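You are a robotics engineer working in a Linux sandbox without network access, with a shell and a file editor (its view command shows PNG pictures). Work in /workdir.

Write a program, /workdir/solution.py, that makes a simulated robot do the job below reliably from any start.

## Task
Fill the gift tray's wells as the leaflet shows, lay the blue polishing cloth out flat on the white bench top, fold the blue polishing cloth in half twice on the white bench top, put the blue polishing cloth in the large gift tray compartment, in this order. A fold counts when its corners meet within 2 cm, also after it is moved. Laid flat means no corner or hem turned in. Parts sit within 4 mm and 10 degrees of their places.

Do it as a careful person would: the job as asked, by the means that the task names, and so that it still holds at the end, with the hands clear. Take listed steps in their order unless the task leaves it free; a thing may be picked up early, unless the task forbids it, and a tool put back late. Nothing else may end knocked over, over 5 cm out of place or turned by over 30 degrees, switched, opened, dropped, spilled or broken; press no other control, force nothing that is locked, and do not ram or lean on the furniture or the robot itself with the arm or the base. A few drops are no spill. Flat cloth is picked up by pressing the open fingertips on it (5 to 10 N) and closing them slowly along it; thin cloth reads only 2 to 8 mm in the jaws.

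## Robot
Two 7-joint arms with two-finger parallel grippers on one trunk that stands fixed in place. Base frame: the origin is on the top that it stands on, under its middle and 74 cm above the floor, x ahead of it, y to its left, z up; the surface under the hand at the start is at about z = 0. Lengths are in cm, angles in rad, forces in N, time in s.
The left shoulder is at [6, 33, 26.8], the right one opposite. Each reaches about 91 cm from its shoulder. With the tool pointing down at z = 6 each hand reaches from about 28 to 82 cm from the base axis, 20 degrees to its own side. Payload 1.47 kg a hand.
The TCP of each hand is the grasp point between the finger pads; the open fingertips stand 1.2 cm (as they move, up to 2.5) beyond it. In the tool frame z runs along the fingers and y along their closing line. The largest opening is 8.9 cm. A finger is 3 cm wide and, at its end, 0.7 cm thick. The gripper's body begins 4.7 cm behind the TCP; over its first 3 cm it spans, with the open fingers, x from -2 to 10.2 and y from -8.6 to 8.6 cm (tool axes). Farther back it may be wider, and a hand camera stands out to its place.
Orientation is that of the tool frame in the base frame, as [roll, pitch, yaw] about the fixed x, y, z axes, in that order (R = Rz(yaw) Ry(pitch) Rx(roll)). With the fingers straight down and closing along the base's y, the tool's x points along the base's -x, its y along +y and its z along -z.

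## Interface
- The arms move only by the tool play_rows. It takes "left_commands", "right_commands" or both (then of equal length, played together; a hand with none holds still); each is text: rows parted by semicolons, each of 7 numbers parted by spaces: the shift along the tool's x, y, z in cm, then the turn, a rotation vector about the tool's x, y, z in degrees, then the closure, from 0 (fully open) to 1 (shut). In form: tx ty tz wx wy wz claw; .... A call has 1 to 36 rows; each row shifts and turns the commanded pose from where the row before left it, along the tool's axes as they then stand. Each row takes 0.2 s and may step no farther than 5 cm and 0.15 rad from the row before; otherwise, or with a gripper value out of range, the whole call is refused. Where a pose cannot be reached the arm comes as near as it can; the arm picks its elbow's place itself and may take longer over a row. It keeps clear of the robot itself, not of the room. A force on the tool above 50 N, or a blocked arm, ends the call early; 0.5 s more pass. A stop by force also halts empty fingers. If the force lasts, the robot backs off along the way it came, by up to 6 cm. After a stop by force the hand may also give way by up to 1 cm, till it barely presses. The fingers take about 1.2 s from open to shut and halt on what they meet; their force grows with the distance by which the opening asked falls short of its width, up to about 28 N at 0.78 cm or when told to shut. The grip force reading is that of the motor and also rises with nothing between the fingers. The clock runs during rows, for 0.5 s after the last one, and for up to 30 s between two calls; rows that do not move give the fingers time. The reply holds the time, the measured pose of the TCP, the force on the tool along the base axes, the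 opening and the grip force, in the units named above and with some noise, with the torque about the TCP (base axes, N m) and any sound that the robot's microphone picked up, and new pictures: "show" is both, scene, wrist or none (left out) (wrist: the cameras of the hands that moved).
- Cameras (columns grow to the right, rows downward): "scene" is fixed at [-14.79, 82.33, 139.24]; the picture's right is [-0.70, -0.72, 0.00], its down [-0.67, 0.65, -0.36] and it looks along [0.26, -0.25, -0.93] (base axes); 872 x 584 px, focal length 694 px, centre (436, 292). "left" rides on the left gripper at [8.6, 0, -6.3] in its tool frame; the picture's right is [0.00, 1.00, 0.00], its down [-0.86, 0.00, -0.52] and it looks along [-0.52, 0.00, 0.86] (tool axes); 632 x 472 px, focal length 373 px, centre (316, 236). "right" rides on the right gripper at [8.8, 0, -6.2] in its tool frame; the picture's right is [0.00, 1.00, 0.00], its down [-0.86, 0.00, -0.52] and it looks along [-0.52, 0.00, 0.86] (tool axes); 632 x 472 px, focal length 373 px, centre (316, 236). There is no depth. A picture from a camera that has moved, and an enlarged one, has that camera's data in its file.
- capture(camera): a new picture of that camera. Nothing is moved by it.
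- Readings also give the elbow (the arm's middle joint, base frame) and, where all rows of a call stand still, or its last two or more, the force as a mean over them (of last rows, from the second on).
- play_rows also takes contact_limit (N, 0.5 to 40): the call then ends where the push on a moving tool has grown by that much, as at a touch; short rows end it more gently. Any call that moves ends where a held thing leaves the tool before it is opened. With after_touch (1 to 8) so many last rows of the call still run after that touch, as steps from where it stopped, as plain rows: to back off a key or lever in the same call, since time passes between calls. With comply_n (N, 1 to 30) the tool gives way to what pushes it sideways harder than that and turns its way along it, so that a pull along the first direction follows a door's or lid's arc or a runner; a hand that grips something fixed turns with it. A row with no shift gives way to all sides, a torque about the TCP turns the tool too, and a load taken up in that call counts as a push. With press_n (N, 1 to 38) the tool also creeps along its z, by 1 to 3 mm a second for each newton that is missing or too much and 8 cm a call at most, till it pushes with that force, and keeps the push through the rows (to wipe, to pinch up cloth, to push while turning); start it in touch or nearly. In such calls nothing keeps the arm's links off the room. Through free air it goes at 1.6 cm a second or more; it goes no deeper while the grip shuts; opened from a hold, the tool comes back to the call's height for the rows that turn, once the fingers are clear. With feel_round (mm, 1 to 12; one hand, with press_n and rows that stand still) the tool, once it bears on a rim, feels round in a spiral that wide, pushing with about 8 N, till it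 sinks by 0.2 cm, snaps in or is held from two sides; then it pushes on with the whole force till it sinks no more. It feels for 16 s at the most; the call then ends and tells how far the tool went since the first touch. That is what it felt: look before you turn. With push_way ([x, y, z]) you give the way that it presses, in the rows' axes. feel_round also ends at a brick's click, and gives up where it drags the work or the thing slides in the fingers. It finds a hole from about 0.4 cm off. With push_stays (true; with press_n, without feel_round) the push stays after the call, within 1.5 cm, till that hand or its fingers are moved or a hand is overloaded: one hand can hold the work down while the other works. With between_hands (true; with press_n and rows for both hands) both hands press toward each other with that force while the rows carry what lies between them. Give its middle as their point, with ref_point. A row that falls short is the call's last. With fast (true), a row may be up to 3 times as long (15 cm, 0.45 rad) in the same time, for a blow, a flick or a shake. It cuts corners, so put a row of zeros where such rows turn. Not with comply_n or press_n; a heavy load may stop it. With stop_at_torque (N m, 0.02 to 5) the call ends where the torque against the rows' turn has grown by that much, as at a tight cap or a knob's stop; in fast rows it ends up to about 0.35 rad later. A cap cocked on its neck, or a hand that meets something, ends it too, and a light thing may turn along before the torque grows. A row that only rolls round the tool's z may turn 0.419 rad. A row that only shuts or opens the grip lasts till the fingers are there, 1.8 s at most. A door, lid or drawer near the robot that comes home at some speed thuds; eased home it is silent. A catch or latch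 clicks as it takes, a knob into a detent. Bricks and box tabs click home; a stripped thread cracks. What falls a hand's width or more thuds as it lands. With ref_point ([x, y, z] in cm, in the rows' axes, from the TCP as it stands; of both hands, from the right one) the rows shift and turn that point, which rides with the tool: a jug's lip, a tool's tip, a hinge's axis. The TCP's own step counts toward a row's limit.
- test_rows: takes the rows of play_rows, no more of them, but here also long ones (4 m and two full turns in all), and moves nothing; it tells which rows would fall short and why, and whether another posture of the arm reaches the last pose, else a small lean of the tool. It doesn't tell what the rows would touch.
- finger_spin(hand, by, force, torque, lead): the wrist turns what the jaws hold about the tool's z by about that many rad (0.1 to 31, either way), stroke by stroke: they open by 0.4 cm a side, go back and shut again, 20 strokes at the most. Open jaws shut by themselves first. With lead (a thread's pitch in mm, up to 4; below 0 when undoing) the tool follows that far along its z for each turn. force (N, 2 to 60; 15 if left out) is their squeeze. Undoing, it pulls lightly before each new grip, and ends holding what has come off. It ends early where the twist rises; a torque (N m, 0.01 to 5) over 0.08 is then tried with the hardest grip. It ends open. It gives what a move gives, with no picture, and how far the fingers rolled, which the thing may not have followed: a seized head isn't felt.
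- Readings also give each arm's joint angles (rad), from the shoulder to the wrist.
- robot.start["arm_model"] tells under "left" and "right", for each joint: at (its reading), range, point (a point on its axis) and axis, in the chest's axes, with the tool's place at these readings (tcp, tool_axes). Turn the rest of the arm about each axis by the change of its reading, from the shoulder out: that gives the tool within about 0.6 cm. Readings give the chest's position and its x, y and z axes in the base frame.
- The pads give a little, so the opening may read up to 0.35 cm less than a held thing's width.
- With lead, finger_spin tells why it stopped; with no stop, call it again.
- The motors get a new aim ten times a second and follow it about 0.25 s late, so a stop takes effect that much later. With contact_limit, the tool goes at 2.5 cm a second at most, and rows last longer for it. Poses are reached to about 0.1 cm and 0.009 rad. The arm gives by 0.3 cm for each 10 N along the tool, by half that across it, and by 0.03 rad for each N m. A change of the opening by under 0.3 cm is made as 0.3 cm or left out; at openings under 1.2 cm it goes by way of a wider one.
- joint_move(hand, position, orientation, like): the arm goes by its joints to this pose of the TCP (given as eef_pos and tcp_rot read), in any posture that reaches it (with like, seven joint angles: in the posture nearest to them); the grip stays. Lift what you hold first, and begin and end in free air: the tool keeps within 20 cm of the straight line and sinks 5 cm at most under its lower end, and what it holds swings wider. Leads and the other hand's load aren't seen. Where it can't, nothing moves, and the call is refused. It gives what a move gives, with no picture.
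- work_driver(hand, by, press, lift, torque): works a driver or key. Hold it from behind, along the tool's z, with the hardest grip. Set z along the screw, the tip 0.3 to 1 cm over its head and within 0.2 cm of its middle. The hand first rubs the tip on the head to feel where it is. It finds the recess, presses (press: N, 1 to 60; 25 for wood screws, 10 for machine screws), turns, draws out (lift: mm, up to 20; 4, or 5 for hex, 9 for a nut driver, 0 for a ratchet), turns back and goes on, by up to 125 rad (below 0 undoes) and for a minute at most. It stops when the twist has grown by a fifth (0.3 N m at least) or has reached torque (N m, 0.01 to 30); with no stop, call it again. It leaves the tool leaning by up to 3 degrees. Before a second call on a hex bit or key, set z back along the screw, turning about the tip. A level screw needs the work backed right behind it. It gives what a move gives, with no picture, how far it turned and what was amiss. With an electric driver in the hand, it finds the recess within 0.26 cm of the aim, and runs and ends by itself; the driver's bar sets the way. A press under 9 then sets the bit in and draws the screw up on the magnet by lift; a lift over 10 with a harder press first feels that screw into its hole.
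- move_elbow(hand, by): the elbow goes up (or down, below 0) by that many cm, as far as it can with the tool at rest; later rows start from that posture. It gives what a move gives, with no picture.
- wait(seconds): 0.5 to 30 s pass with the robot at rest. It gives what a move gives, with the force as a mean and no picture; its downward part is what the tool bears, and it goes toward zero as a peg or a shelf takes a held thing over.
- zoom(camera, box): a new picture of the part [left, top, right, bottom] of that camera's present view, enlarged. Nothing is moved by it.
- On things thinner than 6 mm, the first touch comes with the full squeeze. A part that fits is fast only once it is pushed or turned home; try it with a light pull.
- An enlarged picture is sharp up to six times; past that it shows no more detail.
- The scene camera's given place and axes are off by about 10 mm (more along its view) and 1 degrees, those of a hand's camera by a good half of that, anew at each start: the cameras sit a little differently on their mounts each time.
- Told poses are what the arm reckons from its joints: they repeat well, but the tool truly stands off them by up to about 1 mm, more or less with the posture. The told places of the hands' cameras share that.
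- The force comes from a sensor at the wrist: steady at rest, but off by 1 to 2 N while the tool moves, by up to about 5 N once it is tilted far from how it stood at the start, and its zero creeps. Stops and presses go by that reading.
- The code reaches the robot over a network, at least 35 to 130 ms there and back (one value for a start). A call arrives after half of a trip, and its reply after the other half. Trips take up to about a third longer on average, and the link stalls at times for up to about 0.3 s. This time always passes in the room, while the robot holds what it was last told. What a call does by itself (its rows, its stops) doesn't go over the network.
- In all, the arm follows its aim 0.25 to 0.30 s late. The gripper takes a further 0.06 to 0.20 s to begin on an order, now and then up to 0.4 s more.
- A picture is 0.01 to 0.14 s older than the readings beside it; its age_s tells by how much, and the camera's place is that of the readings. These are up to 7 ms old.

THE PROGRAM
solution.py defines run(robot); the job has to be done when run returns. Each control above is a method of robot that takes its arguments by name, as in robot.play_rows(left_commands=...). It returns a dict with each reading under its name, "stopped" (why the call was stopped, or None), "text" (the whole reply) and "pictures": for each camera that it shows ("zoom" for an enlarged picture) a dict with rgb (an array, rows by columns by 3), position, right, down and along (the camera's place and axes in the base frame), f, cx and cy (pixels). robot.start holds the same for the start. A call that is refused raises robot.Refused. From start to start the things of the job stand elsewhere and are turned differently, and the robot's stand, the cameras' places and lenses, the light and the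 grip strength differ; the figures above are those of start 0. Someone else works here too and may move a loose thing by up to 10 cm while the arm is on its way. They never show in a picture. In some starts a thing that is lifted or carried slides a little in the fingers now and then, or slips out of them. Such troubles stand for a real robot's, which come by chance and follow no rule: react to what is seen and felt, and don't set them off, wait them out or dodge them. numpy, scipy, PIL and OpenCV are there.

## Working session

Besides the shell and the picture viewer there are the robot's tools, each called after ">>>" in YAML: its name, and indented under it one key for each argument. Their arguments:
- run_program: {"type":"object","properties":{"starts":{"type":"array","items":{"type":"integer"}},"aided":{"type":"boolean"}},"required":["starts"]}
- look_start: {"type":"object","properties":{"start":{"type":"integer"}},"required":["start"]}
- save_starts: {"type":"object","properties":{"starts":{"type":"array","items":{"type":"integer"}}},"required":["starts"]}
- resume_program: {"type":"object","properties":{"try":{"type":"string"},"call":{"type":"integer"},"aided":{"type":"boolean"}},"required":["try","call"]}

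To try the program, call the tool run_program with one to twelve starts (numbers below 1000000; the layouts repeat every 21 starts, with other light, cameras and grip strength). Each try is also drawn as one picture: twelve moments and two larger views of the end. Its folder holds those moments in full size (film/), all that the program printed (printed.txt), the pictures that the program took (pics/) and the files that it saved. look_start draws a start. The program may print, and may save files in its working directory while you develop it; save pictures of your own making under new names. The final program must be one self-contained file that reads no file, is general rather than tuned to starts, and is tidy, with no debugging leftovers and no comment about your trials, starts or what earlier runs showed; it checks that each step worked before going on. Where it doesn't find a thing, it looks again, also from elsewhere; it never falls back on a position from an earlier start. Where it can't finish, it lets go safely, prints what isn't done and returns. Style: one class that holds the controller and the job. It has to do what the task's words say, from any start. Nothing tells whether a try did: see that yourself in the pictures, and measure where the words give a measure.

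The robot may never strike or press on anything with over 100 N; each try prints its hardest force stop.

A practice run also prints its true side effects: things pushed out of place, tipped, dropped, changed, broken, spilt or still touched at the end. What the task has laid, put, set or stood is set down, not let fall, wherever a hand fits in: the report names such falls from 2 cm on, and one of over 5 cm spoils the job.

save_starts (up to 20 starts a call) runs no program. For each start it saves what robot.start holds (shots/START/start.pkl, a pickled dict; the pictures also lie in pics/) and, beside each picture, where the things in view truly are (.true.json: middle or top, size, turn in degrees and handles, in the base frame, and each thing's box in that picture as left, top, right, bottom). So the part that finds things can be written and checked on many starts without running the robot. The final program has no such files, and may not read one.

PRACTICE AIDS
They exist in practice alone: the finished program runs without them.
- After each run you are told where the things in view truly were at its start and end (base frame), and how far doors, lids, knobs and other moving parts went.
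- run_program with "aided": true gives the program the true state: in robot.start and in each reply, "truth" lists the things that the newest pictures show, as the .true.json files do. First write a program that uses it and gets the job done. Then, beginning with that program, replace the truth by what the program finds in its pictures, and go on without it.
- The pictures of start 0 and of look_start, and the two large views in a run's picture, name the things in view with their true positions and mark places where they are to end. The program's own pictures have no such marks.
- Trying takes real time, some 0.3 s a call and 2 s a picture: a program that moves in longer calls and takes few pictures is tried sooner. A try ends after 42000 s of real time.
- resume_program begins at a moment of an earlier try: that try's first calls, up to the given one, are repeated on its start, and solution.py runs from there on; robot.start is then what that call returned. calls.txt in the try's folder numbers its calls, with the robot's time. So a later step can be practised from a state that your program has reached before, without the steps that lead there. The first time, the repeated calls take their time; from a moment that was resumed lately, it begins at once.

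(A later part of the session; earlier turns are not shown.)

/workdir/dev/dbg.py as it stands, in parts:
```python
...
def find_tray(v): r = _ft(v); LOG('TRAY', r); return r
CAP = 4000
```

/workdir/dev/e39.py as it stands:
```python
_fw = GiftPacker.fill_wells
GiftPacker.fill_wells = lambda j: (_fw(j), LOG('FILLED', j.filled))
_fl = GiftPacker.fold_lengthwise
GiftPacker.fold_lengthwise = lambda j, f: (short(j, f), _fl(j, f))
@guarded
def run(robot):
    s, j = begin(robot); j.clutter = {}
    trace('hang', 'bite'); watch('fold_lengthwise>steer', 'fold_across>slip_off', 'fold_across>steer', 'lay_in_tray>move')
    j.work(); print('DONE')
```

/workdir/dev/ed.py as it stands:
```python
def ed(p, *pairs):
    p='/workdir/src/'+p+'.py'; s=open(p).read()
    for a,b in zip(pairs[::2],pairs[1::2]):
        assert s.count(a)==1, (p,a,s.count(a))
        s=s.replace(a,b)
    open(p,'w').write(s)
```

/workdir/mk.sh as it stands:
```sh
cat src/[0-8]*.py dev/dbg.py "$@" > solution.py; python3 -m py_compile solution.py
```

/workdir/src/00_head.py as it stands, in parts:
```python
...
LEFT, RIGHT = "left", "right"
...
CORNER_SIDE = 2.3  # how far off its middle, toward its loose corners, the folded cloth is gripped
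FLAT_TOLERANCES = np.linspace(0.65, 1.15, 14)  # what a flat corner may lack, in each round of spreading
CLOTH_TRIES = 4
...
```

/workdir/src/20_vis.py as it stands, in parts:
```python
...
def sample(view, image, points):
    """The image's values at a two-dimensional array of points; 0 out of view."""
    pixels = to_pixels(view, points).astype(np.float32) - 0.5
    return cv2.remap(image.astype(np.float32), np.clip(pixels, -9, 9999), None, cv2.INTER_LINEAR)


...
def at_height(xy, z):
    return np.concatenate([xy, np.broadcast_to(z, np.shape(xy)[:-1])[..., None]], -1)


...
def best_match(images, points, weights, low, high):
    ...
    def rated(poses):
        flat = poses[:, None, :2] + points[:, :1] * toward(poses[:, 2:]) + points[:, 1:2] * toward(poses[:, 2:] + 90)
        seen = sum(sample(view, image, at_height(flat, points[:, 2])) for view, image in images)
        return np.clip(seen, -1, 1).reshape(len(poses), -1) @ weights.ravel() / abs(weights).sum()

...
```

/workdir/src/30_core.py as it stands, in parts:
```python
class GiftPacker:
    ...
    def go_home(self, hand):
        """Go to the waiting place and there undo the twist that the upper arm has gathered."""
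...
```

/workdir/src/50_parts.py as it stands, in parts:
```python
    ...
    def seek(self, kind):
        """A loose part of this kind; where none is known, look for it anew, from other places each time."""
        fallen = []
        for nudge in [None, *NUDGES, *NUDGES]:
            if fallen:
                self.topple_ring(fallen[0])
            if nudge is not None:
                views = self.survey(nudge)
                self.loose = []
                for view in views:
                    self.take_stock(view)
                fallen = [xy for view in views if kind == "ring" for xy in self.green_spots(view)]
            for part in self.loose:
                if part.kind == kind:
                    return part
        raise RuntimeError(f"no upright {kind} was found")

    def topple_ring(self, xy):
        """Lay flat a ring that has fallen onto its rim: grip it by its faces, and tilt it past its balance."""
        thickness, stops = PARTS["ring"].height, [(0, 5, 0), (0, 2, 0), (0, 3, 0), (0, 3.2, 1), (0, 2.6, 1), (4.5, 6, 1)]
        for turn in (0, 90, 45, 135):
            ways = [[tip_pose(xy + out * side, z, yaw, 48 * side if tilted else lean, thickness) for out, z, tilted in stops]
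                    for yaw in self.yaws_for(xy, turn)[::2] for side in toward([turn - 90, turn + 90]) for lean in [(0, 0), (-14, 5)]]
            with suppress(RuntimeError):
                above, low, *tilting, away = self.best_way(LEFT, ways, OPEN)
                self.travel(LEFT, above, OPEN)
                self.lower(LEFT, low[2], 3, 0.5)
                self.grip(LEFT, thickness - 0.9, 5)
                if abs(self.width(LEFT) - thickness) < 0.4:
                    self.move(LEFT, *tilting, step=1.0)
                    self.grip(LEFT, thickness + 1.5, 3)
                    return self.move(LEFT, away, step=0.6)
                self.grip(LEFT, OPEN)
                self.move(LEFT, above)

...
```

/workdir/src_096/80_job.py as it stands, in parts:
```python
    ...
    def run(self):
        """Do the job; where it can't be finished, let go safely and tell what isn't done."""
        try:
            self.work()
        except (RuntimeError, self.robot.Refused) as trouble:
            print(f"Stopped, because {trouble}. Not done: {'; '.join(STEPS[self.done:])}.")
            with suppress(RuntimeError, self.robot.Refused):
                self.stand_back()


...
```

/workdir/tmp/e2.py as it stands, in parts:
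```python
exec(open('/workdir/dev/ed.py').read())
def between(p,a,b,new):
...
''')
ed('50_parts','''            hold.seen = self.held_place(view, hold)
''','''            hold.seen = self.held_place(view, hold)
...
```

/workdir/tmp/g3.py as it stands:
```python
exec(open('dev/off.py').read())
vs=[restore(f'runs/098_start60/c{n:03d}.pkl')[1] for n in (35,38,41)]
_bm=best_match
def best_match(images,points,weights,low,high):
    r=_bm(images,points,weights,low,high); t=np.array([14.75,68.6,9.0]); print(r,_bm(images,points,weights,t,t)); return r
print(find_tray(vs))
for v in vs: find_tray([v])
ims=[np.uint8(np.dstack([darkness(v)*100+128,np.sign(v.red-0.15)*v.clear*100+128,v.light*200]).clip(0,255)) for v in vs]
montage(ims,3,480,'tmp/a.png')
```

```bash
cd /workdir; python3 - <<'E'
exec(open('dev/ed.py').read())
ed('20_vis','''        seen = sum(sample(view, image, at_height(flat, points[:, 2])) for view, image in images)
''','''        seen = np.zeros((len(poses), *weights.shape))
        for view, image in images:
            seen += sample(view, image, at_height(flat, points[:, 2]))
''')
ed('50_parts','''                self.topple_ring(fallen[0])
''','''                self.topple_ring(fallen[0])
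                self.go_home(LEFT)
''','for turn in (0, 90, 45, 135):','for turn in (0, 90, 30, 120, 60, 150):')
ed('80_job','except (RuntimeError, self.robot.Refused) as trouble','except Exception as trouble')
E
python3 tmp/g3.py | head -2; for d in runs/*/; do [ -f $d/log.txt ] || continue; n=$(grep -c 'deliver>carry' $d/log.txt); [ $n -gt 0 ] || continue; m=$(grep -B1 'held thing left' $d/log.txt | grep -E 'carry|pick_up|insert' | sed -E 's/.*t=[0-9]+\] //; s/[a-z_<>]*>([a-z_]+ )/\1/; s/ z=.* w=/ w=/; s/,g=.*//' | tr -s ' ' | tr '\n' ';'); s=$(grep -c 'set_aside>carry' $d/log.txt); [ -n "$m" -o $s -gt 0 ] && echo "$(basename $d) carries $n aside $s $m"; done; grep -l 'deliver>carry' runs/*/log.txt | wc -l
```

```text
(array([14.09, 69.22,  9.38]), np.float64(0.7985026041666666)) (array([13.97, 68.6 ,  8.06]), np.float64(0.80771484375))
[14.09 69.22  9.38]
048_start0 carries 8 aside 1 
048_start15 carries 13 aside 5 
048_start8 carries 10 aside 2 
050_start0 carries 5 aside 0 pick_up l [ 22.69 62.86 8.99 -134.91 0.19 0.14] w=3.07 g=0.2 q3,7=-0.3,-0.2;
050_start10 carries 8 aside 2 
050_start15 carries 6 aside 1 
050_start8 carries 8 aside 3 pick_up l [ 25.55 54.97 8.96 -120.18 -0.34 -0.07] w=3.12 g=0.0 q3,7=-0.1,0.2;
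050_start9 carries 6 aside 0 pick_up l [ 31.2 49.93 8.99 -150.21 -0.53 -0.34] w=3.12 g=0.0 q3,7=-0.1,-0.1;
051_start1 carries 7 aside 1 
051_start10 carries 7 aside 1 
051_start9 carries 7 aside 0 carry l [ 37.16 64.78 8.28 -120.76 -0.2 -0.15] w=3.08 g=0.0 q3,7=-0.1,0.2;
058_start1 carries 8 aside 2 
058_start12 carries 5 aside 1 
058_start4 carries 7 aside 1 
058_start6 carries 7 aside 1 
059_start13 carries 7 aside 1 pick_up l [ 29.22 57.98 8.2 -134.91 -0.06 0.06] w=2.92;
061_start0 carries 8 aside 1 carry l [ 35.53 47.98 8.27 -165.1 -0.33 -0.3 ] w=3.14;
061_start4 carries 7 aside 1 
062_start14 carries 7 aside 0 carry l [ 30.4 31.63 9.03 135.08 -0.14 0.19] w=3.13;
062_start4 carries 5 aside 0 pick_up l [ 31.45 54.01 8.2 -135.08 -0.06 0.23] w=2.89;
063_start0 carries 7 aside 0 carry l [ 29.81 37.23 14.01 119.78 -0.18 0.49] w=3.07;
063_start1 carries 7 aside 1 
077_start1 carries 7 aside 1 
077_start14 carries 7 aside 1 
078_start11 carries 6 aside 0 carry l [ 21.44 76.02 8.21 -146.08 0.12 0.33] w=3.14;
078_start13 carries 7 aside 1 
078_start15 carries 6 aside 1 
078_start8 carries 7 aside 1 
081_start36 carries 6 aside 1 
081_start38 carries 6 aside 0 pick_up l [ 45.69 46.08 8.2 -60.02 -0.19 -0.31] w=3.0;
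091_start39 carries 7 aside 1 
091_start40 carries 9 aside 1 
091_start41 carries 7 aside 1 
091_start43 carries 7 aside 0 carry l [ 18.15 92.98 8.3 172.9 0.12 0.02] w=2.67;
091_start50 carries 6 aside 1 pick_up l [ 25.58 54.96 8.24 -135.08 0.39 -0.15] w=3.04;
096_start55 carries 7 aside 1 
096_start57 carries 9 aside 8 
096_start60 carries 6 aside 0 carry l [ 44.21 42.13 13.95 -135.08 0.02 0.31] w=3.08;
102
```

```bash
cd /workdir; sed -i 's/^CAP = 4000/CAP = 9000/' dev/dbg.py; python3 - <<'E'
exec(open('dev/ed.py').read())
ed('00_head','np.linspace(0.65, 1.15, 14)','np.linspace(0.65, 1.15, 24)')
E
sh mk.sh dev/e39.py; rm -rf src_100; cp -r src src_100; df -h /workdir | tail -1; cat dev/su.py
```

```text
/dev/vda        252G  6.1G   76G   8% /
import glob,re,sys
for f in sorted(glob.glob(f'/workdir/runs/{sys.argv[1]}/log.txt'),key=lambda d:int(d.split('start')[-1][:-8])):
    out=['== '+f.split('/')[-2][9:]]; n=0; last=''; 
    for l in open(f):
        if l.startswith('#'):
            n=l.split()[0]
            for k,t in (('draw_out','OPEN'),('lay_again','LAY')):
                if k in l and t not in out[-1:]: out.append(t)
            last=l
        if l.startswith('FRAME') and 'see_folded' not in last:
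            a=float(l.split()[2]); v=lambda k:[float(x) for x in re.search(k+r' \[([^\]]*)\]',l)[1].split()] if k in l else []
            if a>0.8: out.append('[%s %.2f m%.1f k%s s%s]'%(n,a,min(v('sides')),l.split('skew ')[1].split()[0],l.split('stray ')[1].split()[0]))
            else: out.append('[%s %.2f]'%(n,a))
        if l.startswith('SMOOTH'): out.append('%s:%s'%tuple(l.split()[1:]))
        if l.startswith('UNCURL'): out.append('U')
        if l.startswith('CORNER'): w=l.split(); out.append('%s(%.1f,%s%s)'%({'45':'FL','-45':'FR','135':'NL','-135':'NR'}.get(w[1],w[1]),float(w[3]),w[5],'|%s %s,%s'%(w[6],w[8],w[12]) if len(w)>6 else ''))
        if 'fold_' in l and l.startswith('#') and 'FOLD' not in out: out.append('FOLD')
        if '!!' in l and 'OOR' not in l and '!! stopped in row' not in l: out.append('<'+l.strip()[3:].replace('run>','').replace('work>','').replace('RAISE ','').replace('no room for the','NR').replace('>best_way','').replace('spread_cloth>','').replace('; the commanded pose is now the measured one','')[:80]+'>')
    s=' '.join(out)
    if 'FOLD' in s: a,b=s.split('FOLD'); s=a+'FOLD'+re.sub(r' \[#\d+ 0\.(4[89]|5[0-3]|2[4-7])\]','',b)
    print(s)
```

>>> run_program:
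  starts: [63,64,65,66,67,68,69,70,71,72,73,74]
  aided: true

```text
start 63: the program ran to its end; ended at 979 s after 488 calls; force stops 0; side effects: none; picture: runs/100_start63/film.png
truly, at the start (base frame, cm): gift tray middle [23.0, 80.3, 1.1], turned -88.0 degrees; napkin ring middle [45.8, 43.6, 1.4], turned -110.0 degrees; thimble middle [36.8, 26.2, 1.4], turned -66.0 degrees; napkin ring middle [30.0, 62.7, 1.4], turned -126.0 degrees; pill pot middle [29.4, 32.3, 1.6], turned -116.0 degrees; polish phial middle [34.5, 46.4, 2.6], turned -54.0 degrees; brooch mount middle [10.3, 95.4, 1.3], turned -62.0 degrees; blue polishing cloth middle [19.5, 44.7, 1.6], its own corners [[13.6, 49.4, 0.1], [9.6, 43.4, 1.0], [29.2, 41.0, 0.1], [22.7, 53.4, 0.1]], 26% lying open; white bench top top [29.6, 19.2, 0.0], turned -90.0 degrees; large gift tray compartment top [16.8, 80.1, 0.4], turned -88.0 degrees
truly, at the end (base frame, cm): gift tray middle [23.1, 80.4, 1.1], turned -88.0 degrees; napkin ring middle [29.9, 74.2, 1.9], turned -110.0 degrees; thimble middle [29.7, 80.6, 1.9], turned -66.0 degrees; napkin ring middle [29.5, 87.1, 1.9], turned -141.0 degrees; pill pot middle [35.5, 87.2, 2.1], turned -116.0 degrees; polish phial middle [35.7, 80.8, 3.1], turned -54.0 degrees; brooch mount middle [36.0, 74.4, 1.8], turned -88.0 degrees; blue polishing cloth middle [14.7, 80.0, 0.8], its own corners [[19.7, 88.2, 1.1], [20.4, 87.1, 1.4], [21.5, 87.4, 0.6], [19.3, 88.2, 1.0]], 27% lying open; large gift tray compartment top [16.9, 80.2, 0.4], turned -88.0 degrees; yellow t-shirt middle [19.9, -7.1, 3.2], its own corners (two of the hem, then the upper outer ends) [[12.0, -7.5, 0.1], [19.2, -6.7, 0.1], [24.8, -16.9, 0.1], [14.4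, 0.6, 0.1]], the middle of its top edge [28.3, -9.3, 0.5], 20% lying open; leaflet middle [52.0, 72.1, 13.3], turned -88.0 degrees
DONE

start 64: the program ran to its end; ended at 890 s after 474 calls; force stops 0; side effects: none; picture: runs/100_start64/film.png
truly, at the start (base frame, cm): gift tray middle [14.2, 76.0, 1.1], turned -89.0 degrees; napkin ring middle [31.1, 48.4, 1.4], turned -72.0 degrees; thimble middle [28.2, 27.5, 1.4], turned -91.0 degrees; napkin ring middle [27.9, 58.0, 1.4], turned -84.0 degrees; pill pot middle [35.2, 41.5, 1.6], turned -100.0 degrees; polish phial middle [37.7, 49.7, 2.6], turned -80.0 degrees; brooch mount middle [17.9, 93.6, 1.3], turned -98.0 degrees; blue polishing cloth middle [19.5, 44.7, 1.6], its own corners [[13.6, 49.4, 0.1], [9.6, 43.4, 1.0], [29.2, 41.0, 0.1], [22.7, 53.4, 0.1]], 26% lying open; white bench top top [29.6, 19.2, 0.0], turned -90.0 degrees; large gift tray compartment top [8.0, 75.9, 0.4], turned -89.0 degrees; yellow t-shirt middle [19.9, -7.1, 3.2], its own corners (two of the hem, then the upper outer ends) [[12.0, -7.5, 0.1], [19.2, -6.7, 0.1], [24.8, -16.9, 0.1], [14.4, 0.6, 0.1]], the middle of its top edge [28.3, -9.3, 0.5], 20% lying open
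truly, at the end (base frame, cm): gift tray middle [14.2, 76.0, 1.1], turned -89.0 degrees; napkin ring middle [20.7, 82.5, 1.9], turned -73.0 degrees; thimble middle [20.9, 76.1, 1.9], turned -46.0 degrees; napkin ring middle [20.9, 69.7, 1.9], turned -114.0 degrees; pill pot middle [26.8, 82.6, 2.1], turned 170.0 degrees; polish phial middle [26.9, 76.1, 3.1], turned -79.0 degrees; brooch mount middle [27.0, 69.8, 1.8], turned -89.0 degrees; blue polishing cloth middle [6.7, 76.5, 0.8], its own corners [[11.5, 84.7, 0.6], [11.2, 84.6, 0.6], [11.9, 84.4, 1.8], [12.6, 84.2, 1.7]], 26% lying open; white bench top top [29.6, 19.2, 0.0], turned -90.0 degrees; large gift tray compartment top [8.0, 75.9, 0.4], turned -89.0 degrees; yellow t-shirt middle [19.9, -7.1, 3.2], its own corners (two of the hem, then the upper outer ends) [[12.0, -7.5, 0.1], [19.2, -6.7, 0.1], [24.8, -16.9, 0.1], [14.4, 0.6, 0.1]], the middle of its top edge [28.3, -9.3, 0.5], 20% lying open; leaflet middle [52.2, 75.8, 13.3], turned -93.0 degrees
DONE

start 65: the program ran to its end; ended at 3120 s after 1452 calls; force stops 0; side effects: none; picture: runs/100_start65/film.png
truly, at the start (base frame, cm): gift tray middle [16.7, 78.7, 1.1], turned -90.0 degrees; napkin ring middle [36.5, 51.2, 1.4], turned -115.0 degrees; thimble middle [41.9, 33.0, 1.4], turned -81.0 degrees; napkin ring middle [31.8, 61.0, 1.4], turned -109.0 degrees; pill pot middle [33.7, 41.7, 1.6], turned -77.0 degrees; polish phial middle [24.8, 63.9, 2.6], turned -66.0 degrees; brooch mount middle [17.0, 93.6, 1.3], turned -89.0 degrees; blue polishing cloth middle [19.5, 44.7, 1.6], its own corners [[13.6, 49.4, 0.1], [9.6, 43.4, 1.0], [29.2, 41.0, 0.1], [22.7, 53.4, 0.1]], 26% lying open; white bench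 top top [29.6, 19.2, 0.0], turned -90.0 degrees; large gift tray compartment top [10.5, 78.7, 0.4], turned -90.0 degrees; yellow t-shirt middle [19.9, -7.1, 3.2], its own corners (two of the hem, then the upper outer ends) [[12.0, -7.5, 0.1], [19.2, -6.7, 0.1], [24.8, -16.9, 0.1], [14.4, 0.6, 0.1]], the middle of its top edge [28.3, -9.3, 0.5], 20% lying open
truly, at the end (base frame, cm): gift tray middle [16.7, 78.7, 1.1], turned -90.0 degrees; napkin ring middle [23.3, 72.2, 1.9], turned -146.0 degrees; thimble middle [23.3, 78.6, 1.9], turned -91.0 degrees; napkin ring middle [23.5, 85.1, 1.9], turned -120.0 degrees; pill pot middle [29.4, 85.0, 2.1], turned -137.0 degrees; polish phial middle [29.5, 78.7, 3.1], turned -66.0 degrees; brooch mount middle [29.5, 72.2, 1.8], turned -90.0 degrees; blue polishing cloth middle [9.1, 79.5, 1.0], its own corners [[14.2, 87.1, 1.4], [15.2, 87.6, 0.7], [14.7, 87.3, 0.6], [12.8, 86.0, 0.6]], 26% lying open; white bench top top [29.6, 19.2, 0.0], turned -90.0 degrees; large gift tray compartment top [10.5, 78.7, 0.4], turned -90.0 degrees; yellow t-shirt middle [19.9, -7.1, 3.2], its own corners (two of the hem, then the upper outer ends) [[12.0, -7.5, 0.1], [19.2, -6.7, 0.1], [24.8, -16.9, 0.1], [14.4, 0.6, 0.1]], the middle of its top edge [28.3, -9.3, 0.5], 20% lying open; leaflet middle [51.7, 72.5, 13.3], turned -93.0 degrees
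DONE

start 66: the program ran to its end; ended at 1480 s after 748 calls; force stops 0; side effects: none; picture: runs/100_start66/film.png
truly, at the start (base frame, cm): gift tray middle [24.7, 80.4, 1.1], turned -92.0 degrees; thimble middle [38.3, 28.3, 1.4], turned -91.0 degrees; napkin ring middle [34.8, 64.2, 1.4], turned -72.0 degrees; pill pot middle [27.7, 32.5, 1.6], turned -110.0 degrees; polish phial middle [28.1, 52.6, 2.6], turned -91.0 degrees; brooch mount middle [4.1, 95.1, 1.3], turned -110.0 degrees; blue polishing cloth middle [19.5, 44.7, 1.6], its own corners [[13.6, 49.4, 0.1], [9.6, 43.4, 1.0], [29.2, 41.0, 0.1], [22.7, 53.4, 0.1]], 26% lying open; white bench top top [29.6, 19.2, 0.0], turned -90.0 degrees; large gift tray compartment top [18.5, 80.6, 0.4], turned -92.0 degrees; yellow t-shirt middle [19.9, -7.1, 3.2], its own corners (two of the hem, then the upper outer ends) [[12.0, -7.5, 0.1], [19.2, -6.7, 0.1], [24.8, -16.9, 0.1], [14.4, 0.6, 0.1]], the middle of its top edge [28.3, -9.3, 0.5], 20% lying open
truly, at the end (base frame, cm): gift tray middle [24.8, 80.4, 1.1], turned -92.0 degrees; napkin ring middle [31.2, 73.7, 1.9], turned -126.0 degrees; thimble middle [31.4, 80.1, 1.9], turned -106.0 degrees; napkin ring middle [31.5, 86.6, 1.9], turned -87.0 degrees; pill pot middle [37.7, 86.4, 2.1], turned -96.0 degrees; polish phial middle [37.5, 80.0, 3.1], turned -90.0 degrees; brooch mount middle [37.3, 73.5, 1.8], turned -92.0 degrees; blue polishing cloth middle [17.1, 80.9, 0.8], its own corners [[23.3, 88.4, 0.6], [23.6, 88.3, 0.6], [24.3, 87.7, 0.8], [23.3, 87.3, 1.8]], 27% lying open; white bench top top [29.6, 19.2, 0.0], turned -90.0 degrees; large gift tray compartment top [18.5, 80.6, 0.4], turned -92.0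 degrees; yellow t-shirt middle [19.9, -7.1, 3.2], its own corners (two of the hem, then the upper outer ends) [[12.0, -7.5, 0.1], [19.2, -6.7, 0.1], [24.8, -16.9, 0.1], [14.4, 0.6, 0.1]], the middle of its top edge [28.3, -9.3, 0.5], 20% lying open; leaflet middle [53.0, 70.0, 13.3], turned -90.0 degrees
DONE

start 67: the program ran to its end; ended at 1043 s after 514 calls; force stops 0; side effects: none; picture: runs/100_start67/film.png
truly, at the start (base frame, cm): gift tray middle [17.0, 79.8, 1.1], turned -86.0 degrees; napkin ring middle [31.5, 54.1, 1.4], turned -62.0 degrees; thimble middle [26.7, 22.9, 1.4], turned -83.0 degrees; napkin ring middle [27.5, 64.3, 1.4], turned -63.0 degrees; pill pot middle [44.6, 34.2, 1.6], turned -109.0 degrees; polish phial middle [37.8, 55.9, 2.6], turned -105.0 degrees; brooch mount middle [9.8, 95.5, 1.3], turned -82.0 degrees; blue polishing cloth middle [19.5, 44.7, 1.6], its own corners [[13.7, 49.4, 0.1], [9.6, 43.4, 1.0], [29.2, 41.0, 0.1], [22.7, 53.4, 0.1]], 26% lying open; white bench top top [29.6, 19.2, 0.0], turned -90.0 degrees; large gift tray compartment top [10.7, 79.3, 0.4], turned -86.0 degrees; yellow t-shirt middle [19.9, -7.1, 3.2], its own corners (two of the hem, then the upper outer ends) [[12.0, -7.5, 0.1], [19.2, -6.7, 0.1], [24.8, -16.9, 0.1], [14.4, 0.6, 0.1]], the middle of its top edge [28.3, -9.3, 0.5], 20% lying open
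truly, at the end (base frame, cm): gift tray middle [17.0, 79.7, 1.1], turned -86.0 degrees; napkin ring middle [24.0, 73.9, 1.9], turned -78.0 degrees; thimble middle [23.6, 80.2, 1.9], turned -82.0 degrees; napkin ring middle [23.1, 86.6, 1.9], turned -78.0 degrees; pill pot middle [29.1, 87.2, 2.1], turned -154.0 degrees; polish phial middle [29.6, 80.7, 3.1], turned -106.0 degrees; brooch mount middle [30.2, 74.3, 1.8], turned -86.0 degrees; blue polishing cloth middle [9.7, 79.4, 1.0], its own corners [[15.2, 87.9, 0.6], [14.4, 88.2, 0.6], [17.1, 86.1, 0.6], [12.3, 86.8, 0.6]], 28% lying open; large gift tray compartment top [10.7, 79.3, 0.4], turned -86.0 degrees; yellow t-shirt middle [19.9, -7.1, 3.2], its own corners (two of the hem, then the upper outer ends) [[12.0, -7.5, 0.1], [19.2, -6.7, 0.1], [24.8, -16.9, 0.1], [14.4, 0.6, 0.1]], the middle of its top edge [28.3, -9.3, 0.5], 20% lying open; leaflet middle [52.6, 62.2, 13.3], turned -88.0 degrees
DONE

start 68: the program ran to its end; ended at 938 s after 488 calls; force stops 0; side effects: none; picture: runs/100_start68/film.png
truly, at the start (base frame, cm): gift tray middle [13.6, 73.7, 1.1], turned -96.0 degrees; napkin ring middle [33.0, 42.6, 1.4], turned -74.0 degrees; thimble middle [39.7, 36.6, 1.4], turned -113.0 degrees; napkin ring middle [36.8, 64.6, 1.4], turned -93.0 degrees; pill pot middle [42.6, 31.7, 1.6], turned -91.0 degrees; polish phial middle [36.3, 50.4, 2.6], turned -119.0 degrees; brooch mount middle [20.8, 93.0, 1.3], turned -80.0 degrees; blue polishing cloth middle [19.5, 44.7, 1.6], its own corners [[13.7, 49.4, 0.1], [9.6, 43.4, 1.0], [29.2, 41.0, 0.1], [22.7, 53.4, 0.1]], 26% lying open; white bench top top [29.6, 19.2, 0.0], turned -90.0 degrees; large gift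 tray compartment top [7.4, 74.4, 0.4], turned -96.0 degrees; yellow t-shirt middle [19.9, -7.1, 3.2], its own corners (two of the hem, then the upper outer ends) [[12.0, -7.5, 0.1], [19.2, -6.7, 0.1], [24.8, -16.9, 0.1], [14.4, 0.6, 0.1]], the middle of its top edge [28.3, -9.3, 0.5], 20% lying open
truly, at the end (base frame, cm): gift tray middle [13.6, 73.7, 1.1], turned -96.0 degrees; napkin ring middle [21.0, 79.3, 1.9], turned -73.0 degrees; thimble middle [20.1, 73.0, 1.9], turned -127.0 degrees; napkin ring middle [19.5, 66.6, 1.9], turned -122.0 degrees; pill pot middle [26.9, 78.7, 2.1], turned 134.0 degrees; polish phial middle [26.3, 72.3, 3.1], turned -119.0 degrees; brooch mount middle [25.5, 65.9, 1.8], turned -96.0 degrees; blue polishing cloth middle [6.3, 74.6, 0.9], its own corners [[13.5, 81.5, 0.8], [13.3, 80.4, 0.6], [12.5, 81.5, 1.2], [13.3, 81.9, 0.8]], 26% lying open; white bench top top [29.6, 19.2, 0.0], turned -90.0 degrees; large gift tray compartment top [7.4, 74.4, 0.4], turned -96.0 degrees; yellow t-shirt middle [19.9, -7.1, 3.2], its own corners (two of the hem, then the upper outer ends) [[12.0, -7.5, 0.1], [19.2, -6.7, 0.1], [24.8, -16.9, 0.1], [14.4, 0.6, 0.1]], the middle of its top edge [28.3, -9.3, 0.5], 20% lying open; leaflet middle [50.5, 73.5, 13.3], turned -90.0 degrees
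DONE

start 69: the program ran to its end; ended at 866 s after 477 calls; force stops 0; side effects: none; picture: runs/100_start69/film.png
truly, at the start (base frame, cm): gift tray middle [14.4, 67.2, 1.1], turned -78.0 degrees; napkin ring middle [37.0, 52.8, 1.4], turned -93.0 degrees; thimble middle [31.0, 26.9, 1.4], turned -69.0 degrees; napkin ring middle [36.8, 63.3, 1.4], turned -87.0 degrees; pill pot middle [43.8, 41.3, 1.6], turned -58.0 degrees; polish phial middle [31.4, 50.9, 2.6], turned -102.0 degrees; brooch mount middle [2.7, 91.4, 1.3], turned -71.0 degrees; blue polishing cloth middle [19.5, 44.7, 1.6], its own corners [[13.6, 49.4, 0.1], [9.6, 43.4, 1.0], [29.2, 41.0, 0.1], [22.7, 53.4, 0.1]], 26% lying open; white bench top top [29.6, 19.2, 0.0], turned -90.0 degrees; large gift tray compartment top [8.3, 65.9, 0.4], turned -78.0 degrees; yellow t-shirt middle [19.9, -7.1, 3.2], its own corners (two of the hem, then the upper outer ends) [[12.0, -7.5, 0.1], [19.2, -6.7, 0.1], [24.8, -16.9, 0.1], [14.4, 0.6, 0.1]], the middle of its top edge [28.3, -9.3, 0.5], 20% lying open
truly, at the end (base frame, cm): gift tray middle [14.5, 67.2, 1.1], turned -78.0 degrees; napkin ring middle [22.2, 62.3, 1.9], turned -107.0 degrees; thimble middle [20.9, 68.5, 1.9], turned -69.0 degrees; napkin ring middle [19.6, 74.8, 1.9], turned -99.0 degrees; pill pot middle [25.6, 76.0, 2.1], turned -120.0 degrees; polish phial middle [26.9, 69.9, 3.1], turned -102.0 degrees; brooch mount middle [28.2, 63.6, 1.8], turned -78.0 degrees; blue polishing cloth middle [6.3, 65.8, 0.8], its own corners [[10.9, 73.9, 0.6], [10.8, 73.9, 0.8], [11.9, 74.0, 0.6], [10.5, 74.3, 0.6]], 26% lying open; large gift tray compartment top [8.3, 65.9, 0.4], turned -78.0 degrees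; yellow t-shirt middle [19.9, -7.1, 3.2], its own corners (two of the hem, then the upper outer ends) [[12.0, -7.5, 0.1], [19.2, -6.7, 0.1], [24.8, -16.9, 0.1], [14.4, 0.6, 0.1]], the middle of its top edge [28.3, -9.3, 0.5], 20% lying open; leaflet middle [51.3, 68.9, 13.3], turned -90.0 degrees
DONE

start 70: the program ran to its end; ended at 2056 s after 991 calls; force stops 0; side effects: none; picture: runs/100_start70/film.png
truly, at the start (base frame, cm): gift tray middle [20.7, 79.8, 1.1], turned -89.0 degrees; napkin ring middle [35.0, 50.7, 1.4], turned -63.0 degrees; thimble middle [33.5, 27.1, 1.4], turned -67.0 degrees; napkin ring middle [31.0, 58.5, 1.4], turned -74.0 degrees; pill pot middle [44.1, 35.2, 1.6], turned -71.0 degrees; polish phial middle [38.5, 59.9, 2.6], turned -85.0 degrees; brooch mount middle [5.3, 96.3, 1.3], turned -58.0 degrees; blue polishing cloth middle [19.5, 44.7, 1.6], its own corners [[13.7, 49.4, 0.1], [9.6, 43.4, 1.0], [29.2, 41.0, 0.1], [22.7, 53.4, 0.1]], 26% lying open; white bench top top [29.6, 19.2, 0.0], turned -90.0 degrees; large gift tray compartment top [14.4, 79.7, 0.4], turned -89.0 degrees; yellow t-shirt middle [19.9, -7.1, 3.2], its own corners (two of the hem, then the upper outer ends) [[12.0, -7.5, 0.1], [19.2, -6.7, 0.1], [24.8, -16.9, 0.1], [14.4, 0.6, 0.1]], the middle of its top edge [28.3, -9.3, 0.5], 20% lying open
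truly, at the end (base frame, cm): gift tray middle [20.7, 79.7, 1.1], turned -89.0 degrees; napkin ring middle [27.1, 86.2, 1.9], turned -78.0 degrees; thimble middle [27.3, 79.9, 1.9], turned -68.0 degrees; napkin ring middle [27.4, 73.5, 1.9], turned -85.0 degrees; pill pot middle [33.2, 86.5, 2.1], turned -115.0 degrees; polish phial middle [33.4, 79.9, 3.1], turned -84.0 degrees; brooch mount middle [33.6, 73.6, 1.8], turned -89.0 degrees; blue polishing cloth middle [13.4, 80.0, 0.8], its own corners [[18.9, 87.8, 0.6], [18.8, 87.7, 1.4], [19.6, 87.1, 1.7], [19.4, 86.4, 1.8]], 26% lying open; large gift tray compartment top [14.4, 79.6, 0.4], turned -89.0 degrees; yellow t-shirt middle [19.9, -7.1, 3.2], its own corners (two of the hem, then the upper outer ends) [[12.0, -7.5, 0.1], [19.2, -6.7, 0.1], [24.8, -16.9, 0.1], [14.4, 0.6, 0.1]], the middle of its top edge [28.3, -9.3, 0.5], 20% lying open; leaflet middle [52.9, 68.7, 13.3], turned -90.0 degrees
DONE

start 71: the program ran to its end; ended at 928 s after 463 calls; force stops 0; side effects: none; picture: runs/100_start71/film.png
truly, at the start (base frame, cm): gift tray middle [14.2, 80.4, 1.1], turned -94.0 degrees; napkin ring middle [25.6, 55.0, 1.4], turned -91.0 degrees; thimble middle [38.7, 29.5, 1.4], turned -56.0 degrees; napkin ring middle [37.0, 64.5, 1.4], turned -52.0 degrees; pill pot middle [31.5, 32.2, 1.6], turned -99.0 degrees; polish phial middle [35.2, 48.3, 2.6], turned -126.0 degrees; brooch mount middle [14.2, 96.0, 1.3], turned -99.0 degrees; blue polishing cloth middle [19.5, 44.7, 1.6], its own corners [[13.7, 49.4, 0.1], [9.6, 43.4, 1.0], [29.2, 41.0, 0.1], [22.7, 53.4, 0.1]], 26% lying open; white bench top top [29.6, 19.2, 0.0], turned -90.0 degrees; large gift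 tray compartment top [8.0, 80.9, 0.4], turned -94.0 degrees; yellow t-shirt middle [19.9, -7.1, 3.2], its own corners (two of the hem, then the upper outer ends) [[12.0, -7.5, 0.1], [19.2, -6.7, 0.1], [24.8, -16.9, 0.1], [14.4, 0.6, 0.1]], the middle of its top edge [28.3, -9.3, 0.5], 20% lying open
truly, at the end (base frame, cm): gift tray middle [14.2, 80.4, 1.1], turned -94.0 degrees; napkin ring middle [21.4, 86.2, 1.9], turned -120.0 degrees; thimble middle [20.8, 79.8, 1.9], turned -70.0 degrees; napkin ring middle [20.3, 73.6, 1.9], turned -81.0 degrees; pill pot middle [27.3, 85.8, 2.1], turned 126.0 degrees; polish phial middle [26.9, 79.5, 3.1], turned -126.0 degrees; brooch mount middle [26.4, 73.0, 1.8], turned -94.0 degrees; blue polishing cloth middle [6.9, 82.1, 1.3], its own corners [[13.7, 88.6, 0.6], [12.1, 89.2, 0.6], [13.1, 88.7, 2.0], [12.6, 89.5, 1.2]], 24% lying open; large gift tray compartment top [8.0, 80.9, 0.4], turned -94.0 degrees; yellow t-shirt middle [19.9, -7.1, 3.2], its own corners (two of the hem, then the upper outer ends) [[12.0, -7.5, 0.1], [19.2, -6.7, 0.1], [24.8, -16.9, 0.1], [14.4, 0.6, 0.1]], the middle of its top edge [28.3, -9.3, 0.5], 20% lying open; leaflet middle [51.9, 72.7, 13.3], turned -87.0 degrees
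DONE

start 72: the program ran to its end; ended at 3868 s after 1702 calls; force stops 0; side effects: none; picture: runs/100_start72/film.png
truly, at the start (base frame, cm): gift tray middle [15.0, 74.0, 1.1], turned -75.0 degrees; napkin ring middle [31.2, 50.0, 1.4], turned -95.0 degrees; thimble middle [34.2, 33.5, 1.4], turned -114.0 degrees; napkin ring middle [37.9, 64.7, 1.4], turned -90.0 degrees; pill pot middle [38.3, 43.2, 1.6], turned -102.0 degrees; polish phial middle [49.6, 45.0, 2.6], turned -76.0 degrees; brooch mount middle [24.7, 98.1, 1.3], turned -74.0 degrees; blue polishing cloth middle [19.5, 44.7, 1.6], its own corners [[13.6, 49.4, 0.1], [9.6, 43.4, 1.0], [29.2, 41.0, 0.1], [22.7, 53.4, 0.1]], 26% lying open; white bench top top [29.6, 19.2, 0.0], turned -90.0 degrees; large gift tray compartment top [9.0, 72.4, 0.4], turned -75.0 degrees; yellow t-shirt middle [19.9, -7.1, 3.2], its own corners (two of the hem, then the upper outer ends) [[12.0, -7.5, 0.1], [19.2, -6.7, 0.1], [24.8, -16.9, 0.1], [14.4, 0.6, 0.1]], the middle of its top edge [28.3, -9.3, 0.5], 20% lying open
truly, at the end (base frame, cm): gift tray middle [15.0, 73.9, 1.1], turned -75.0 degrees; napkin ring middle [23.1, 69.4, 1.9], turned -97.0 degrees; thimble middle [21.4, 75.7, 1.9], turned -116.0 degrees; napkin ring middle [19.7, 81.8, 1.9], turned -105.0 degrees; pill pot middle [25.5, 83.4, 2.1], turned 168.0 degrees; polish phial middle [27.3, 77.2, 3.1], turned -47.0 degrees; brooch mount middle [28.9, 70.9, 1.8], turned -75.0 degrees; blue polishing cloth middle [7.4, 72.2, 1.1], its own corners [[8.9, 80.2, 0.6], [9.4, 78.4, 1.2], [12.5, 80.8, 0.8], [11.5, 80.1, 0.9]], 26% lying open; large gift tray compartment top [9.0, 72.3, 0.4], turned -75.0 degrees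; yellow t-shirt middle [19.9, -7.1, 3.2], its own corners (two of the hem, then the upper outer ends) [[12.0, -7.5, 0.1], [19.2, -6.7, 0.1], [24.8, -16.9, 0.1], [14.4, 0.6, 0.1]], the middle of its top edge [28.3, -9.3, 0.5], 20% lying open; leaflet middle [52.5, 71.5, 13.3], turned -87.0 degrees
DONE

start 73: the program ran to its end; ended at 2606 s after 1176 calls; force stops 0; side effects: none; picture: runs/100_start73/film.png
truly, at the start (base frame, cm): gift tray middle [24.9, 80.3, 1.1], turned -89.0 degrees; napkin ring middle [33.2, 41.3, 1.4], turned -97.0 degrees; thimble middle [40.9, 29.3, 1.4], turned -88.0 degrees; napkin ring middle [31.5, 56.0, 1.4], turned -83.0 degrees; pill pot middle [44.9, 37.1, 1.6], turned -89.0 degrees; polish phial middle [38.7, 61.0, 2.6], turned -83.0 degrees; brooch mount middle [12.9, 96.8, 1.3], turned -71.0 degrees; blue polishing cloth middle [19.5, 44.7, 1.6], its own corners [[13.7, 49.4, 0.1], [9.6, 43.4, 1.0], [29.2, 41.0, 0.1], [22.7, 53.4, 0.1]], 26% lying open; white bench top top [29.6, 19.2, 0.0], turned -90.0 degrees; large gift tray compartment top [18.7, 80.2, 0.4], turned -89.0 degrees; yellow t-shirt middle [19.9, -7.1, 3.2], its own corners (two of the hem, then the upper outer ends) [[12.0, -7.5, 0.1], [19.2, -6.7, 0.1], [24.8, -16.9, 0.1], [14.4, 0.6, 0.1]], the middle of its top edge [28.3, -9.3, 0.5], 20% lying open
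truly, at the end (base frame, cm): gift tray middle [24.9, 80.2, 1.1], turned -89.0 degrees; napkin ring middle [31.5, 86.7, 1.9], turned -98.0 degrees; thimble middle [31.5, 80.2, 1.9], turned -103.0 degrees; napkin ring middle [31.5, 73.9, 1.9], turned -98.0 degrees; pill pot middle [37.5, 86.7, 2.1], turned -163.0 degrees; polish phial middle [37.6, 80.3, 3.1], turned -83.0 degrees; brooch mount middle [37.7, 74.0, 1.8], turned -89.0 degrees; blue polishing cloth middle [17.6, 80.4, 0.9], its own corners [[23.5, 88.1, 0.6], [22.0, 86.7, 0.6], [23.2, 87.8, 1.0], [23.9, 87.6, 1.1]], 26% lying open; large gift tray compartment top [18.7, 80.1, 0.4], turned -89.0 degrees; yellow t-shirt middle [19.9, -7.1, 3.2], its own corners (two of the hem, then the upper outer ends) [[12.0, -7.5, 0.1], [19.2, -6.7, 0.1], [24.8, -16.9, 0.1], [14.4, 0.6, 0.1]], the middle of its top edge [28.3, -9.3, 0.5], 20% lying open; leaflet middle [53.1, 67.6, 13.3], turned -89.0 degrees
DONE

start 74: the program ran to its end; ended at 1245 s after 621 calls; force stops 0; side effects: none; picture: runs/100_start74/film.png
truly, at the start (base frame, cm): gift tray middle [15.0, 78.2, 1.1], turned -91.0 degrees; napkin ring middle [26.8, 54.3, 1.4], turned -104.0 degrees; thimble middle [33.0, 47.3, 1.4], turned -53.0 degrees; napkin ring middle [35.7, 69.5, 1.4], turned -110.0 degrees; pill pot middle [29.1, 33.1, 1.6], turned -98.0 degrees; polish phial middle [34.8, 62.6, 2.6], turned -94.0 degrees; brooch mount middle [25.1, 95.2, 1.3], turned -101.0 degrees; blue polishing cloth middle [19.5, 44.7, 1.6], its own corners [[13.7, 49.4, 0.1], [9.6, 43.4, 1.0], [29.2, 41.0, 0.1], [22.7, 53.4, 0.1]], 26% lying open; white bench top top [29.6, 19.2, 0.0], turned -90.0 degrees; large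 gift tray compartment top [8.7, 78.4, 0.4], turned -91.0 degrees; yellow t-shirt middle [19.9, -7.1, 3.2], its own corners (two of the hem, then the upper outer ends) [[12.0, -7.5, 0.1], [19.2, -6.7, 0.1], [24.8, -16.9, 0.1], [14.4, 0.6, 0.1]], the middle of its top edge [28.3, -9.3, 0.5], 20% lying open
truly, at the end (base frame, cm): gift tray middle [15.1, 78.2, 1.1], turned -91.0 degrees; napkin ring middle [21.8, 84.6, 1.9], turned -133.0 degrees; thimble middle [21.7, 78.1, 1.9], turned -68.0 degrees; napkin ring middle [21.5, 71.7, 1.9], turned -110.0 degrees; pill pot middle [28.0, 84.3, 2.1], turned -98.0 degrees; polish phial middle [27.8, 77.9, 3.1], turned -94.0 degrees; brooch mount middle [27.6, 71.6, 1.8], turned -91.0 degrees; blue polishing cloth middle [7.5, 78.7, 0.9], its own corners [[12.8, 86.4, 0.6], [13.7, 85.8, 0.8], [13.8, 86.2, 0.9], [13.7, 85.7, 1.6]], 26% lying open; white bench top top [29.6, 19.2, 0.0], turned -90.0 degrees; large gift tray compartment top [8.8, 78.4, 0.4], turned -91.0 degrees; yellow t-shirt middle [19.9, -7.1, 3.2], its own corners (two of the hem, then the upper outer ends) [[12.0, -7.5, 0.1], [19.2, -6.7, 0.1], [24.8, -16.9, 0.1], [14.4, 0.6, 0.1]], the middle of its top edge [28.3, -9.3, 0.5], 20% lying open; leaflet middle [52.1, 68.8, 13.3], turned -87.0 degrees
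DONE
```

```bash
cd /workdir; cat dev/fv.py dev/fg.py; python3 dev/fv.py '100_*'; python3 dev/fg.py '100_*'; grep SHORT runs/100_*/log.txt | sed 's/runs.100_start//; s/.log.txt//'
```

```text
import glob,re,sys,json,numpy as np,pickle
# corner positions (layer order bottom..top) relative to their mean, in packet axes: u = away from the back, v = left of it
for f in sorted(glob.glob(f'/workdir/runs/{sys.argv[1]}/log.txt')):
    L=open(f).read().split('\n'); who=''; rec={}; order=None
    for l in L:
        if l.startswith('#'): who=l
        if l.startswith('SHORT'): order=[int(x) for x in re.findall(r'c(\d)',l)]; order=[order[i] for i in (2,1,0,3)]; rec={}; stow=False
        if l.startswith('CLOTH') and order:
            C=np.array(json.loads(l[6:].split(' open')[0]))[order]
            if 'lay_in_tray' in who: stow=True
            if 'see_folded' in who: rec['tray' if stow else 'bench']=C
    if not rec: continue
    tr=pickle.load(open(sorted(glob.glob(f[:-7]+'c*.pkl'))[-1],'rb'))['job']['tray']
    out=[]
    for k,C in rec.items():
        a=np.radians(tr[2]) if k=='tray' else 0; d=(C[:,:2]-C[:,:2].mean(0))@np.array([[np.cos(a),-np.sin(a)],[np.sin(a),np.cos(a)]])
        out.append(k+' u '+' '.join('%4.1f'%x for x in d[:,0])+' v '+' '.join('%4.1f'%x for x in d[:,1])+' z '+' '.join('%.1f'%x for x in C[:,2]))
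    print(f.split('start')[-1][:-8],''.join('hs'[i%2] for i in order),' | '.join(out))
import glob,re,sys,numpy as np
# gap by stage from fold 2 on
for f in sorted(glob.glob(f'/workdir/runs/{sys.argv[1]}/log.txt'),key=lambda d:int(d.split('start')[-1][:-8])):
    out=[];last=''
    for l in open(f):
        if l.startswith('#'): last=l
        if l.startswith('CLOTH') and re.search('see_folded|fold_across|lay_in_tray',last):
            C=np.array(eval(l[6:l.index('open')])); D=np.linalg.norm(C[:,None]-C,axis=2); E=np.linalg.norm((C[:,None]-C)[...,:2],axis=2)
            tag='see' if 'see_f' in last else 'slip' if 'slip_off' in last else 'pat' if 'pat' in last else 'fold' if 'fold_ac' in last else 'mv'
            if D.max()<20: out.append('%s %.1f/%.1f'%(tag,E.max(),D.max()))
    print(f.split('/')[-2][9:],*out)
63 hshs bench u  0.7 -0.4  0.6 -0.9 v -0.5  0.1  0.2  0.2 z 0.6 0.1 0.7 0.9 | tray u -0.5 -0.9  1.3  0.2 v  0.5  0.5 -0.4 -0.6 z 1.1 1.0 0.6 1.4
64 shsh bench u -0.4 -0.6  0.7  0.5 v -0.1  0.2 -0.1  0.1 z 0.1 0.1 1.0 1.2 | tray u -0.6 -0.3  0.8  0.1 v  0.1  0.2 -0.3 -0.1 z 0.6 0.6 1.7 1.8
65 shsh bench u -1.2  0.2  0.8  0.2 v -1.2  0.1  0.9  0.1 z 0.2 0.1 0.1 1.1 | tray u -1.4  0.5  1.0 -0.0 v -1.0  0.3  0.6  0.1 z 0.6 0.6 0.7 1.4
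66 hshs bench u  0.5  0.0  0.5 -1.0 v -0.2  0.3  0.0 -0.2 z 0.1 0.1 0.3 1.4 | tray u -0.3 -0.0  0.7 -0.3 v  0.5  0.4 -0.2 -0.6 z 0.6 0.6 0.8 1.8
67 shsh bench u -1.8  0.5 -0.8  2.0 v  0.9  0.5  1.0 -2.3 z 0.1 0.1 0.1 0.1 | tray u -2.5  0.5 -0.3  2.3 v -0.3  0.6  1.0 -1.3 z 0.6 0.6 0.6 0.6
68 shsh bench u -0.0  0.2  0.1 -0.3 v -0.7 -0.0  0.8 -0.0 z 0.1 0.4 0.6 0.6 | tray u  0.2  0.3  0.1 -0.7 v -0.9  0.2  0.6  0.1 z 0.6 0.8 0.8 1.2
69 hshs bench u  0.4 -0.2  0.7 -0.9 v -0.6  0.2 -0.2  0.4 z 0.1 0.1 0.1 0.1 | tray u -0.1 -0.5  0.9 -0.2 v -0.1  0.4 -0.2 -0.1 z 0.6 0.6 0.6 0.8
70 hshs bench u  0.6 -0.2  0.1 -0.4 v -0.2  0.5  0.0 -0.4 z 0.1 0.6 1.1 1.2 | tray u -0.3 -0.4  0.4  0.2 v  0.6  0.5 -0.2 -0.9 z 0.6 1.4 1.7 1.8
71 shsh bench u -0.0  0.2 -0.3  0.2 v  0.1 -0.4  0.5 -0.3 z 0.4 0.3 0.8 1.6 | tray u -0.8  0.9 -0.3  0.2 v  0.1 -0.3  0.5 -0.3 z 0.6 0.6 1.2 2.0
72 hshs bench u  1.4 -3.9  2.0  0.4 v  0.5 -0.9  0.0  0.2 z 0.1 1.4 0.4 0.4 | tray u -1.5 -1.5  2.1  1.0 v  0.7 -1.1  0.4 -0.0 z 0.6 1.2 0.8 0.9
73 shsh bench u -0.9  0.4  0.2  0.3 v -0.9  0.1  0.5  0.5 z 0.1 0.4 0.7 0.8 | tray u -1.2  0.4  0.8  0.1 v -0.8  0.5  0.0  0.2 z 0.6 0.6 1.1 1.0
74 hshs bench u -0.2 -0.2  0.4  0.1 v -0.3 -0.2  0.3  0.0 z 0.1 0.2 0.1 0.9 | tray u -0.7  0.2  0.3  0.2 v  0.4 -0.2  0.2 -0.3 z 0.6 0.8 0.9 1.6
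63 fold 1.7/2.0 slip 1.7/1.7 see 1.7/1.7 see 1.7/1.8 mv 1.7/1.8 mv 1.7/1.7 mv 1.8/2.2 mv 2.1/2.4 mv 2.4/2.4 pat 2.4/2.4 pat 2.4/2.4 pat 2.3/2.4 see 2.3/2.4
64 fold 0.8/4.2 slip 1.4/2.1 see 1.4/1.7 see 1.3/1.6 mv 1.3/1.6 mv 3.6/3.7 mv 3.5/3.5 mv 1.6/2.1 pat 1.5/1.9 pat 1.5/1.9 pat 1.5/1.8 see 1.5/1.8
65 fold 3.0/3.1 slip 3.0/3.0 see 2.9/2.9 see 2.9/2.9 mv 2.9/2.9 mv 2.9/2.9 mv 2.9/2.9 mv 2.5/2.5 mv 2.6/2.6 mv 2.9/2.9 pat 2.7/2.7 pat 2.8/2.8 pat 2.9/2.9 see 2.9/2.9
66 fold 2.5/3.3 slip 1.6/2.5 see 1.4/1.9 see 1.4/1.9 mv 1.4/1.9 mv 1.9/2.0 mv 1.9/2.0 mv 1.2/1.7 pat 1.3/1.7 pat 1.3/1.7 pat 1.2/1.6 see 1.2/1.6
67 fold 5.8/6.3 slip 5.1/5.1 see 5.1/5.1 see 5.0/5.0 mv 5.0/5.0 mv 1.8/3.6 mv 2.3/4.0 mv 4.9/4.9 pat 4.8/4.8 pat 4.8/4.8 pat 4.9/4.9 see 4.9/4.9
68 fold 1.4/2.8 slip 1.5/1.6 see 1.5/1.6 see 1.5/1.6 mv 1.5/1.6 mv 3.4/3.4 mv 3.1/3.1 mv 1.5/1.5 pat 1.5/1.5 pat 1.5/1.5 pat 1.5/1.5 see 1.5/1.5
69 fold 2.3/2.3 slip 1.5/1.5 see 1.8/1.8 see 1.7/1.7 mv 1.7/1.7 mv 1.7/1.7 mv 5.4/5.4 mv 5.5/5.5 mv 1.7/1.7 pat 1.8/1.8 pat 1.3/1.3 pat 1.4/1.4 see 1.4/1.4
70 fold 1.8/3.2 slip 1.6/2.4 see 1.1/1.5 see 1.1/1.5 mv 1.1/1.5 mv 2.6/2.6 mv 2.5/2.5 mv 1.6/2.0 pat 1.5/2.0 pat 1.5/2.0 pat 1.5/1.9 see 1.5/1.9
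71 fold 0.7/2.5 slip 0.9/2.1 see 1.0/1.3 see 1.0/1.3 mv 1.0/1.3 mv 3.8/3.8 mv 3.7/3.7 mv 1.7/1.8 pat 1.7/1.9 pat 1.7/1.8 pat 1.7/1.8 see 1.7/1.8
72 fold 4.9/5.0 slip 5.9/5.9 see 6.1/6.2 see 6.0/6.1 mv 6.0/6.1 mv 3.2/4.3 mv 3.4/4.3 mv 3.9/4.6 pat 4.0/4.5 pat 3.9/4.4 pat 3.9/3.9 see 3.9/3.9
73 fold 1.1/3.0 slip 1.4/2.1 see 1.9/2.0 see 1.8/2.0 mv 1.8/2.0 mv 2.9/3.2 mv 3.4/3.6 mv 2.2/2.3 pat 2.1/2.2 pat 2.1/2.2 pat 2.1/2.2 see 2.1/2.2
74 fold 1.4/3.6 slip 0.8/0.9 see 0.8/1.0 see 0.8/0.9 mv 0.8/0.9 mv 3.2/3.2 mv 2.8/2.8 mv 1.1/1.5 pat 1.2/1.6 pat 1.1/1.6 pat 1.1/1.5 see 1.1/1.5
63:SHORT c2 0.4 z1.5 | c3 0.3 z0.8 | c0 0.1 z0.1 | c1 0.1 z0.1
64:SHORT c3 0.3 z0.1 | c0 -0.1 z0.5 | c1 0.5 z1.1 | c2 -0.0 z0.4
65:SHORT c1 0.5 z1.2 | c2 -0.1 z0.2 | c3 1.1 z0.1 | c0 0.2 z0.6
66:SHORT c2 0.3 z0.7 | c1 -0.1 z0.1 | c0 0.2 z0.8 | c3 0.6 z0.6
67:SHORT c1 0.5 z0.5 | c0 0.5 z1.4 | c3 1.4 z0.1 | c2 0.6 z0.1
68:SHORT c3 0.3 z2.3 | c0 -0.2 z0.8 | c1 0.3 z0.9 | c2 0.4 z0.1
69:SHORT c2 0.7 z0.9 | c3 0.0 z1.0 | c0 -0.0 z0.8 | c1 0.4 z0.1
70:SHORT c2 0.7 z0.1 | c1 0.4 z0.7 | c0 0.7 z0.9 | c3 1.0 z0.6
71:SHORT c3 0.4 z0.8 | c0 0.5 z0.7 | c1 -0.0 z0.1 | c2 0.8 z0.7
72:SHORT c2 0.5 z0.1 | c1 2.4 z1.8 | c0 0.1 z1.3 | c3 0.4 z0.1
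73:SHORT c3 0.9 z0.9 | c0 0.5 z0.1 | c1 1.1 z1.1 | c2 0.8 z0.1
74:SHORT c2 -0.0 z0.3 | c1 0.9 z0.3 | c0 -0.1 z0.5 | c3 0.2 z0.5
```

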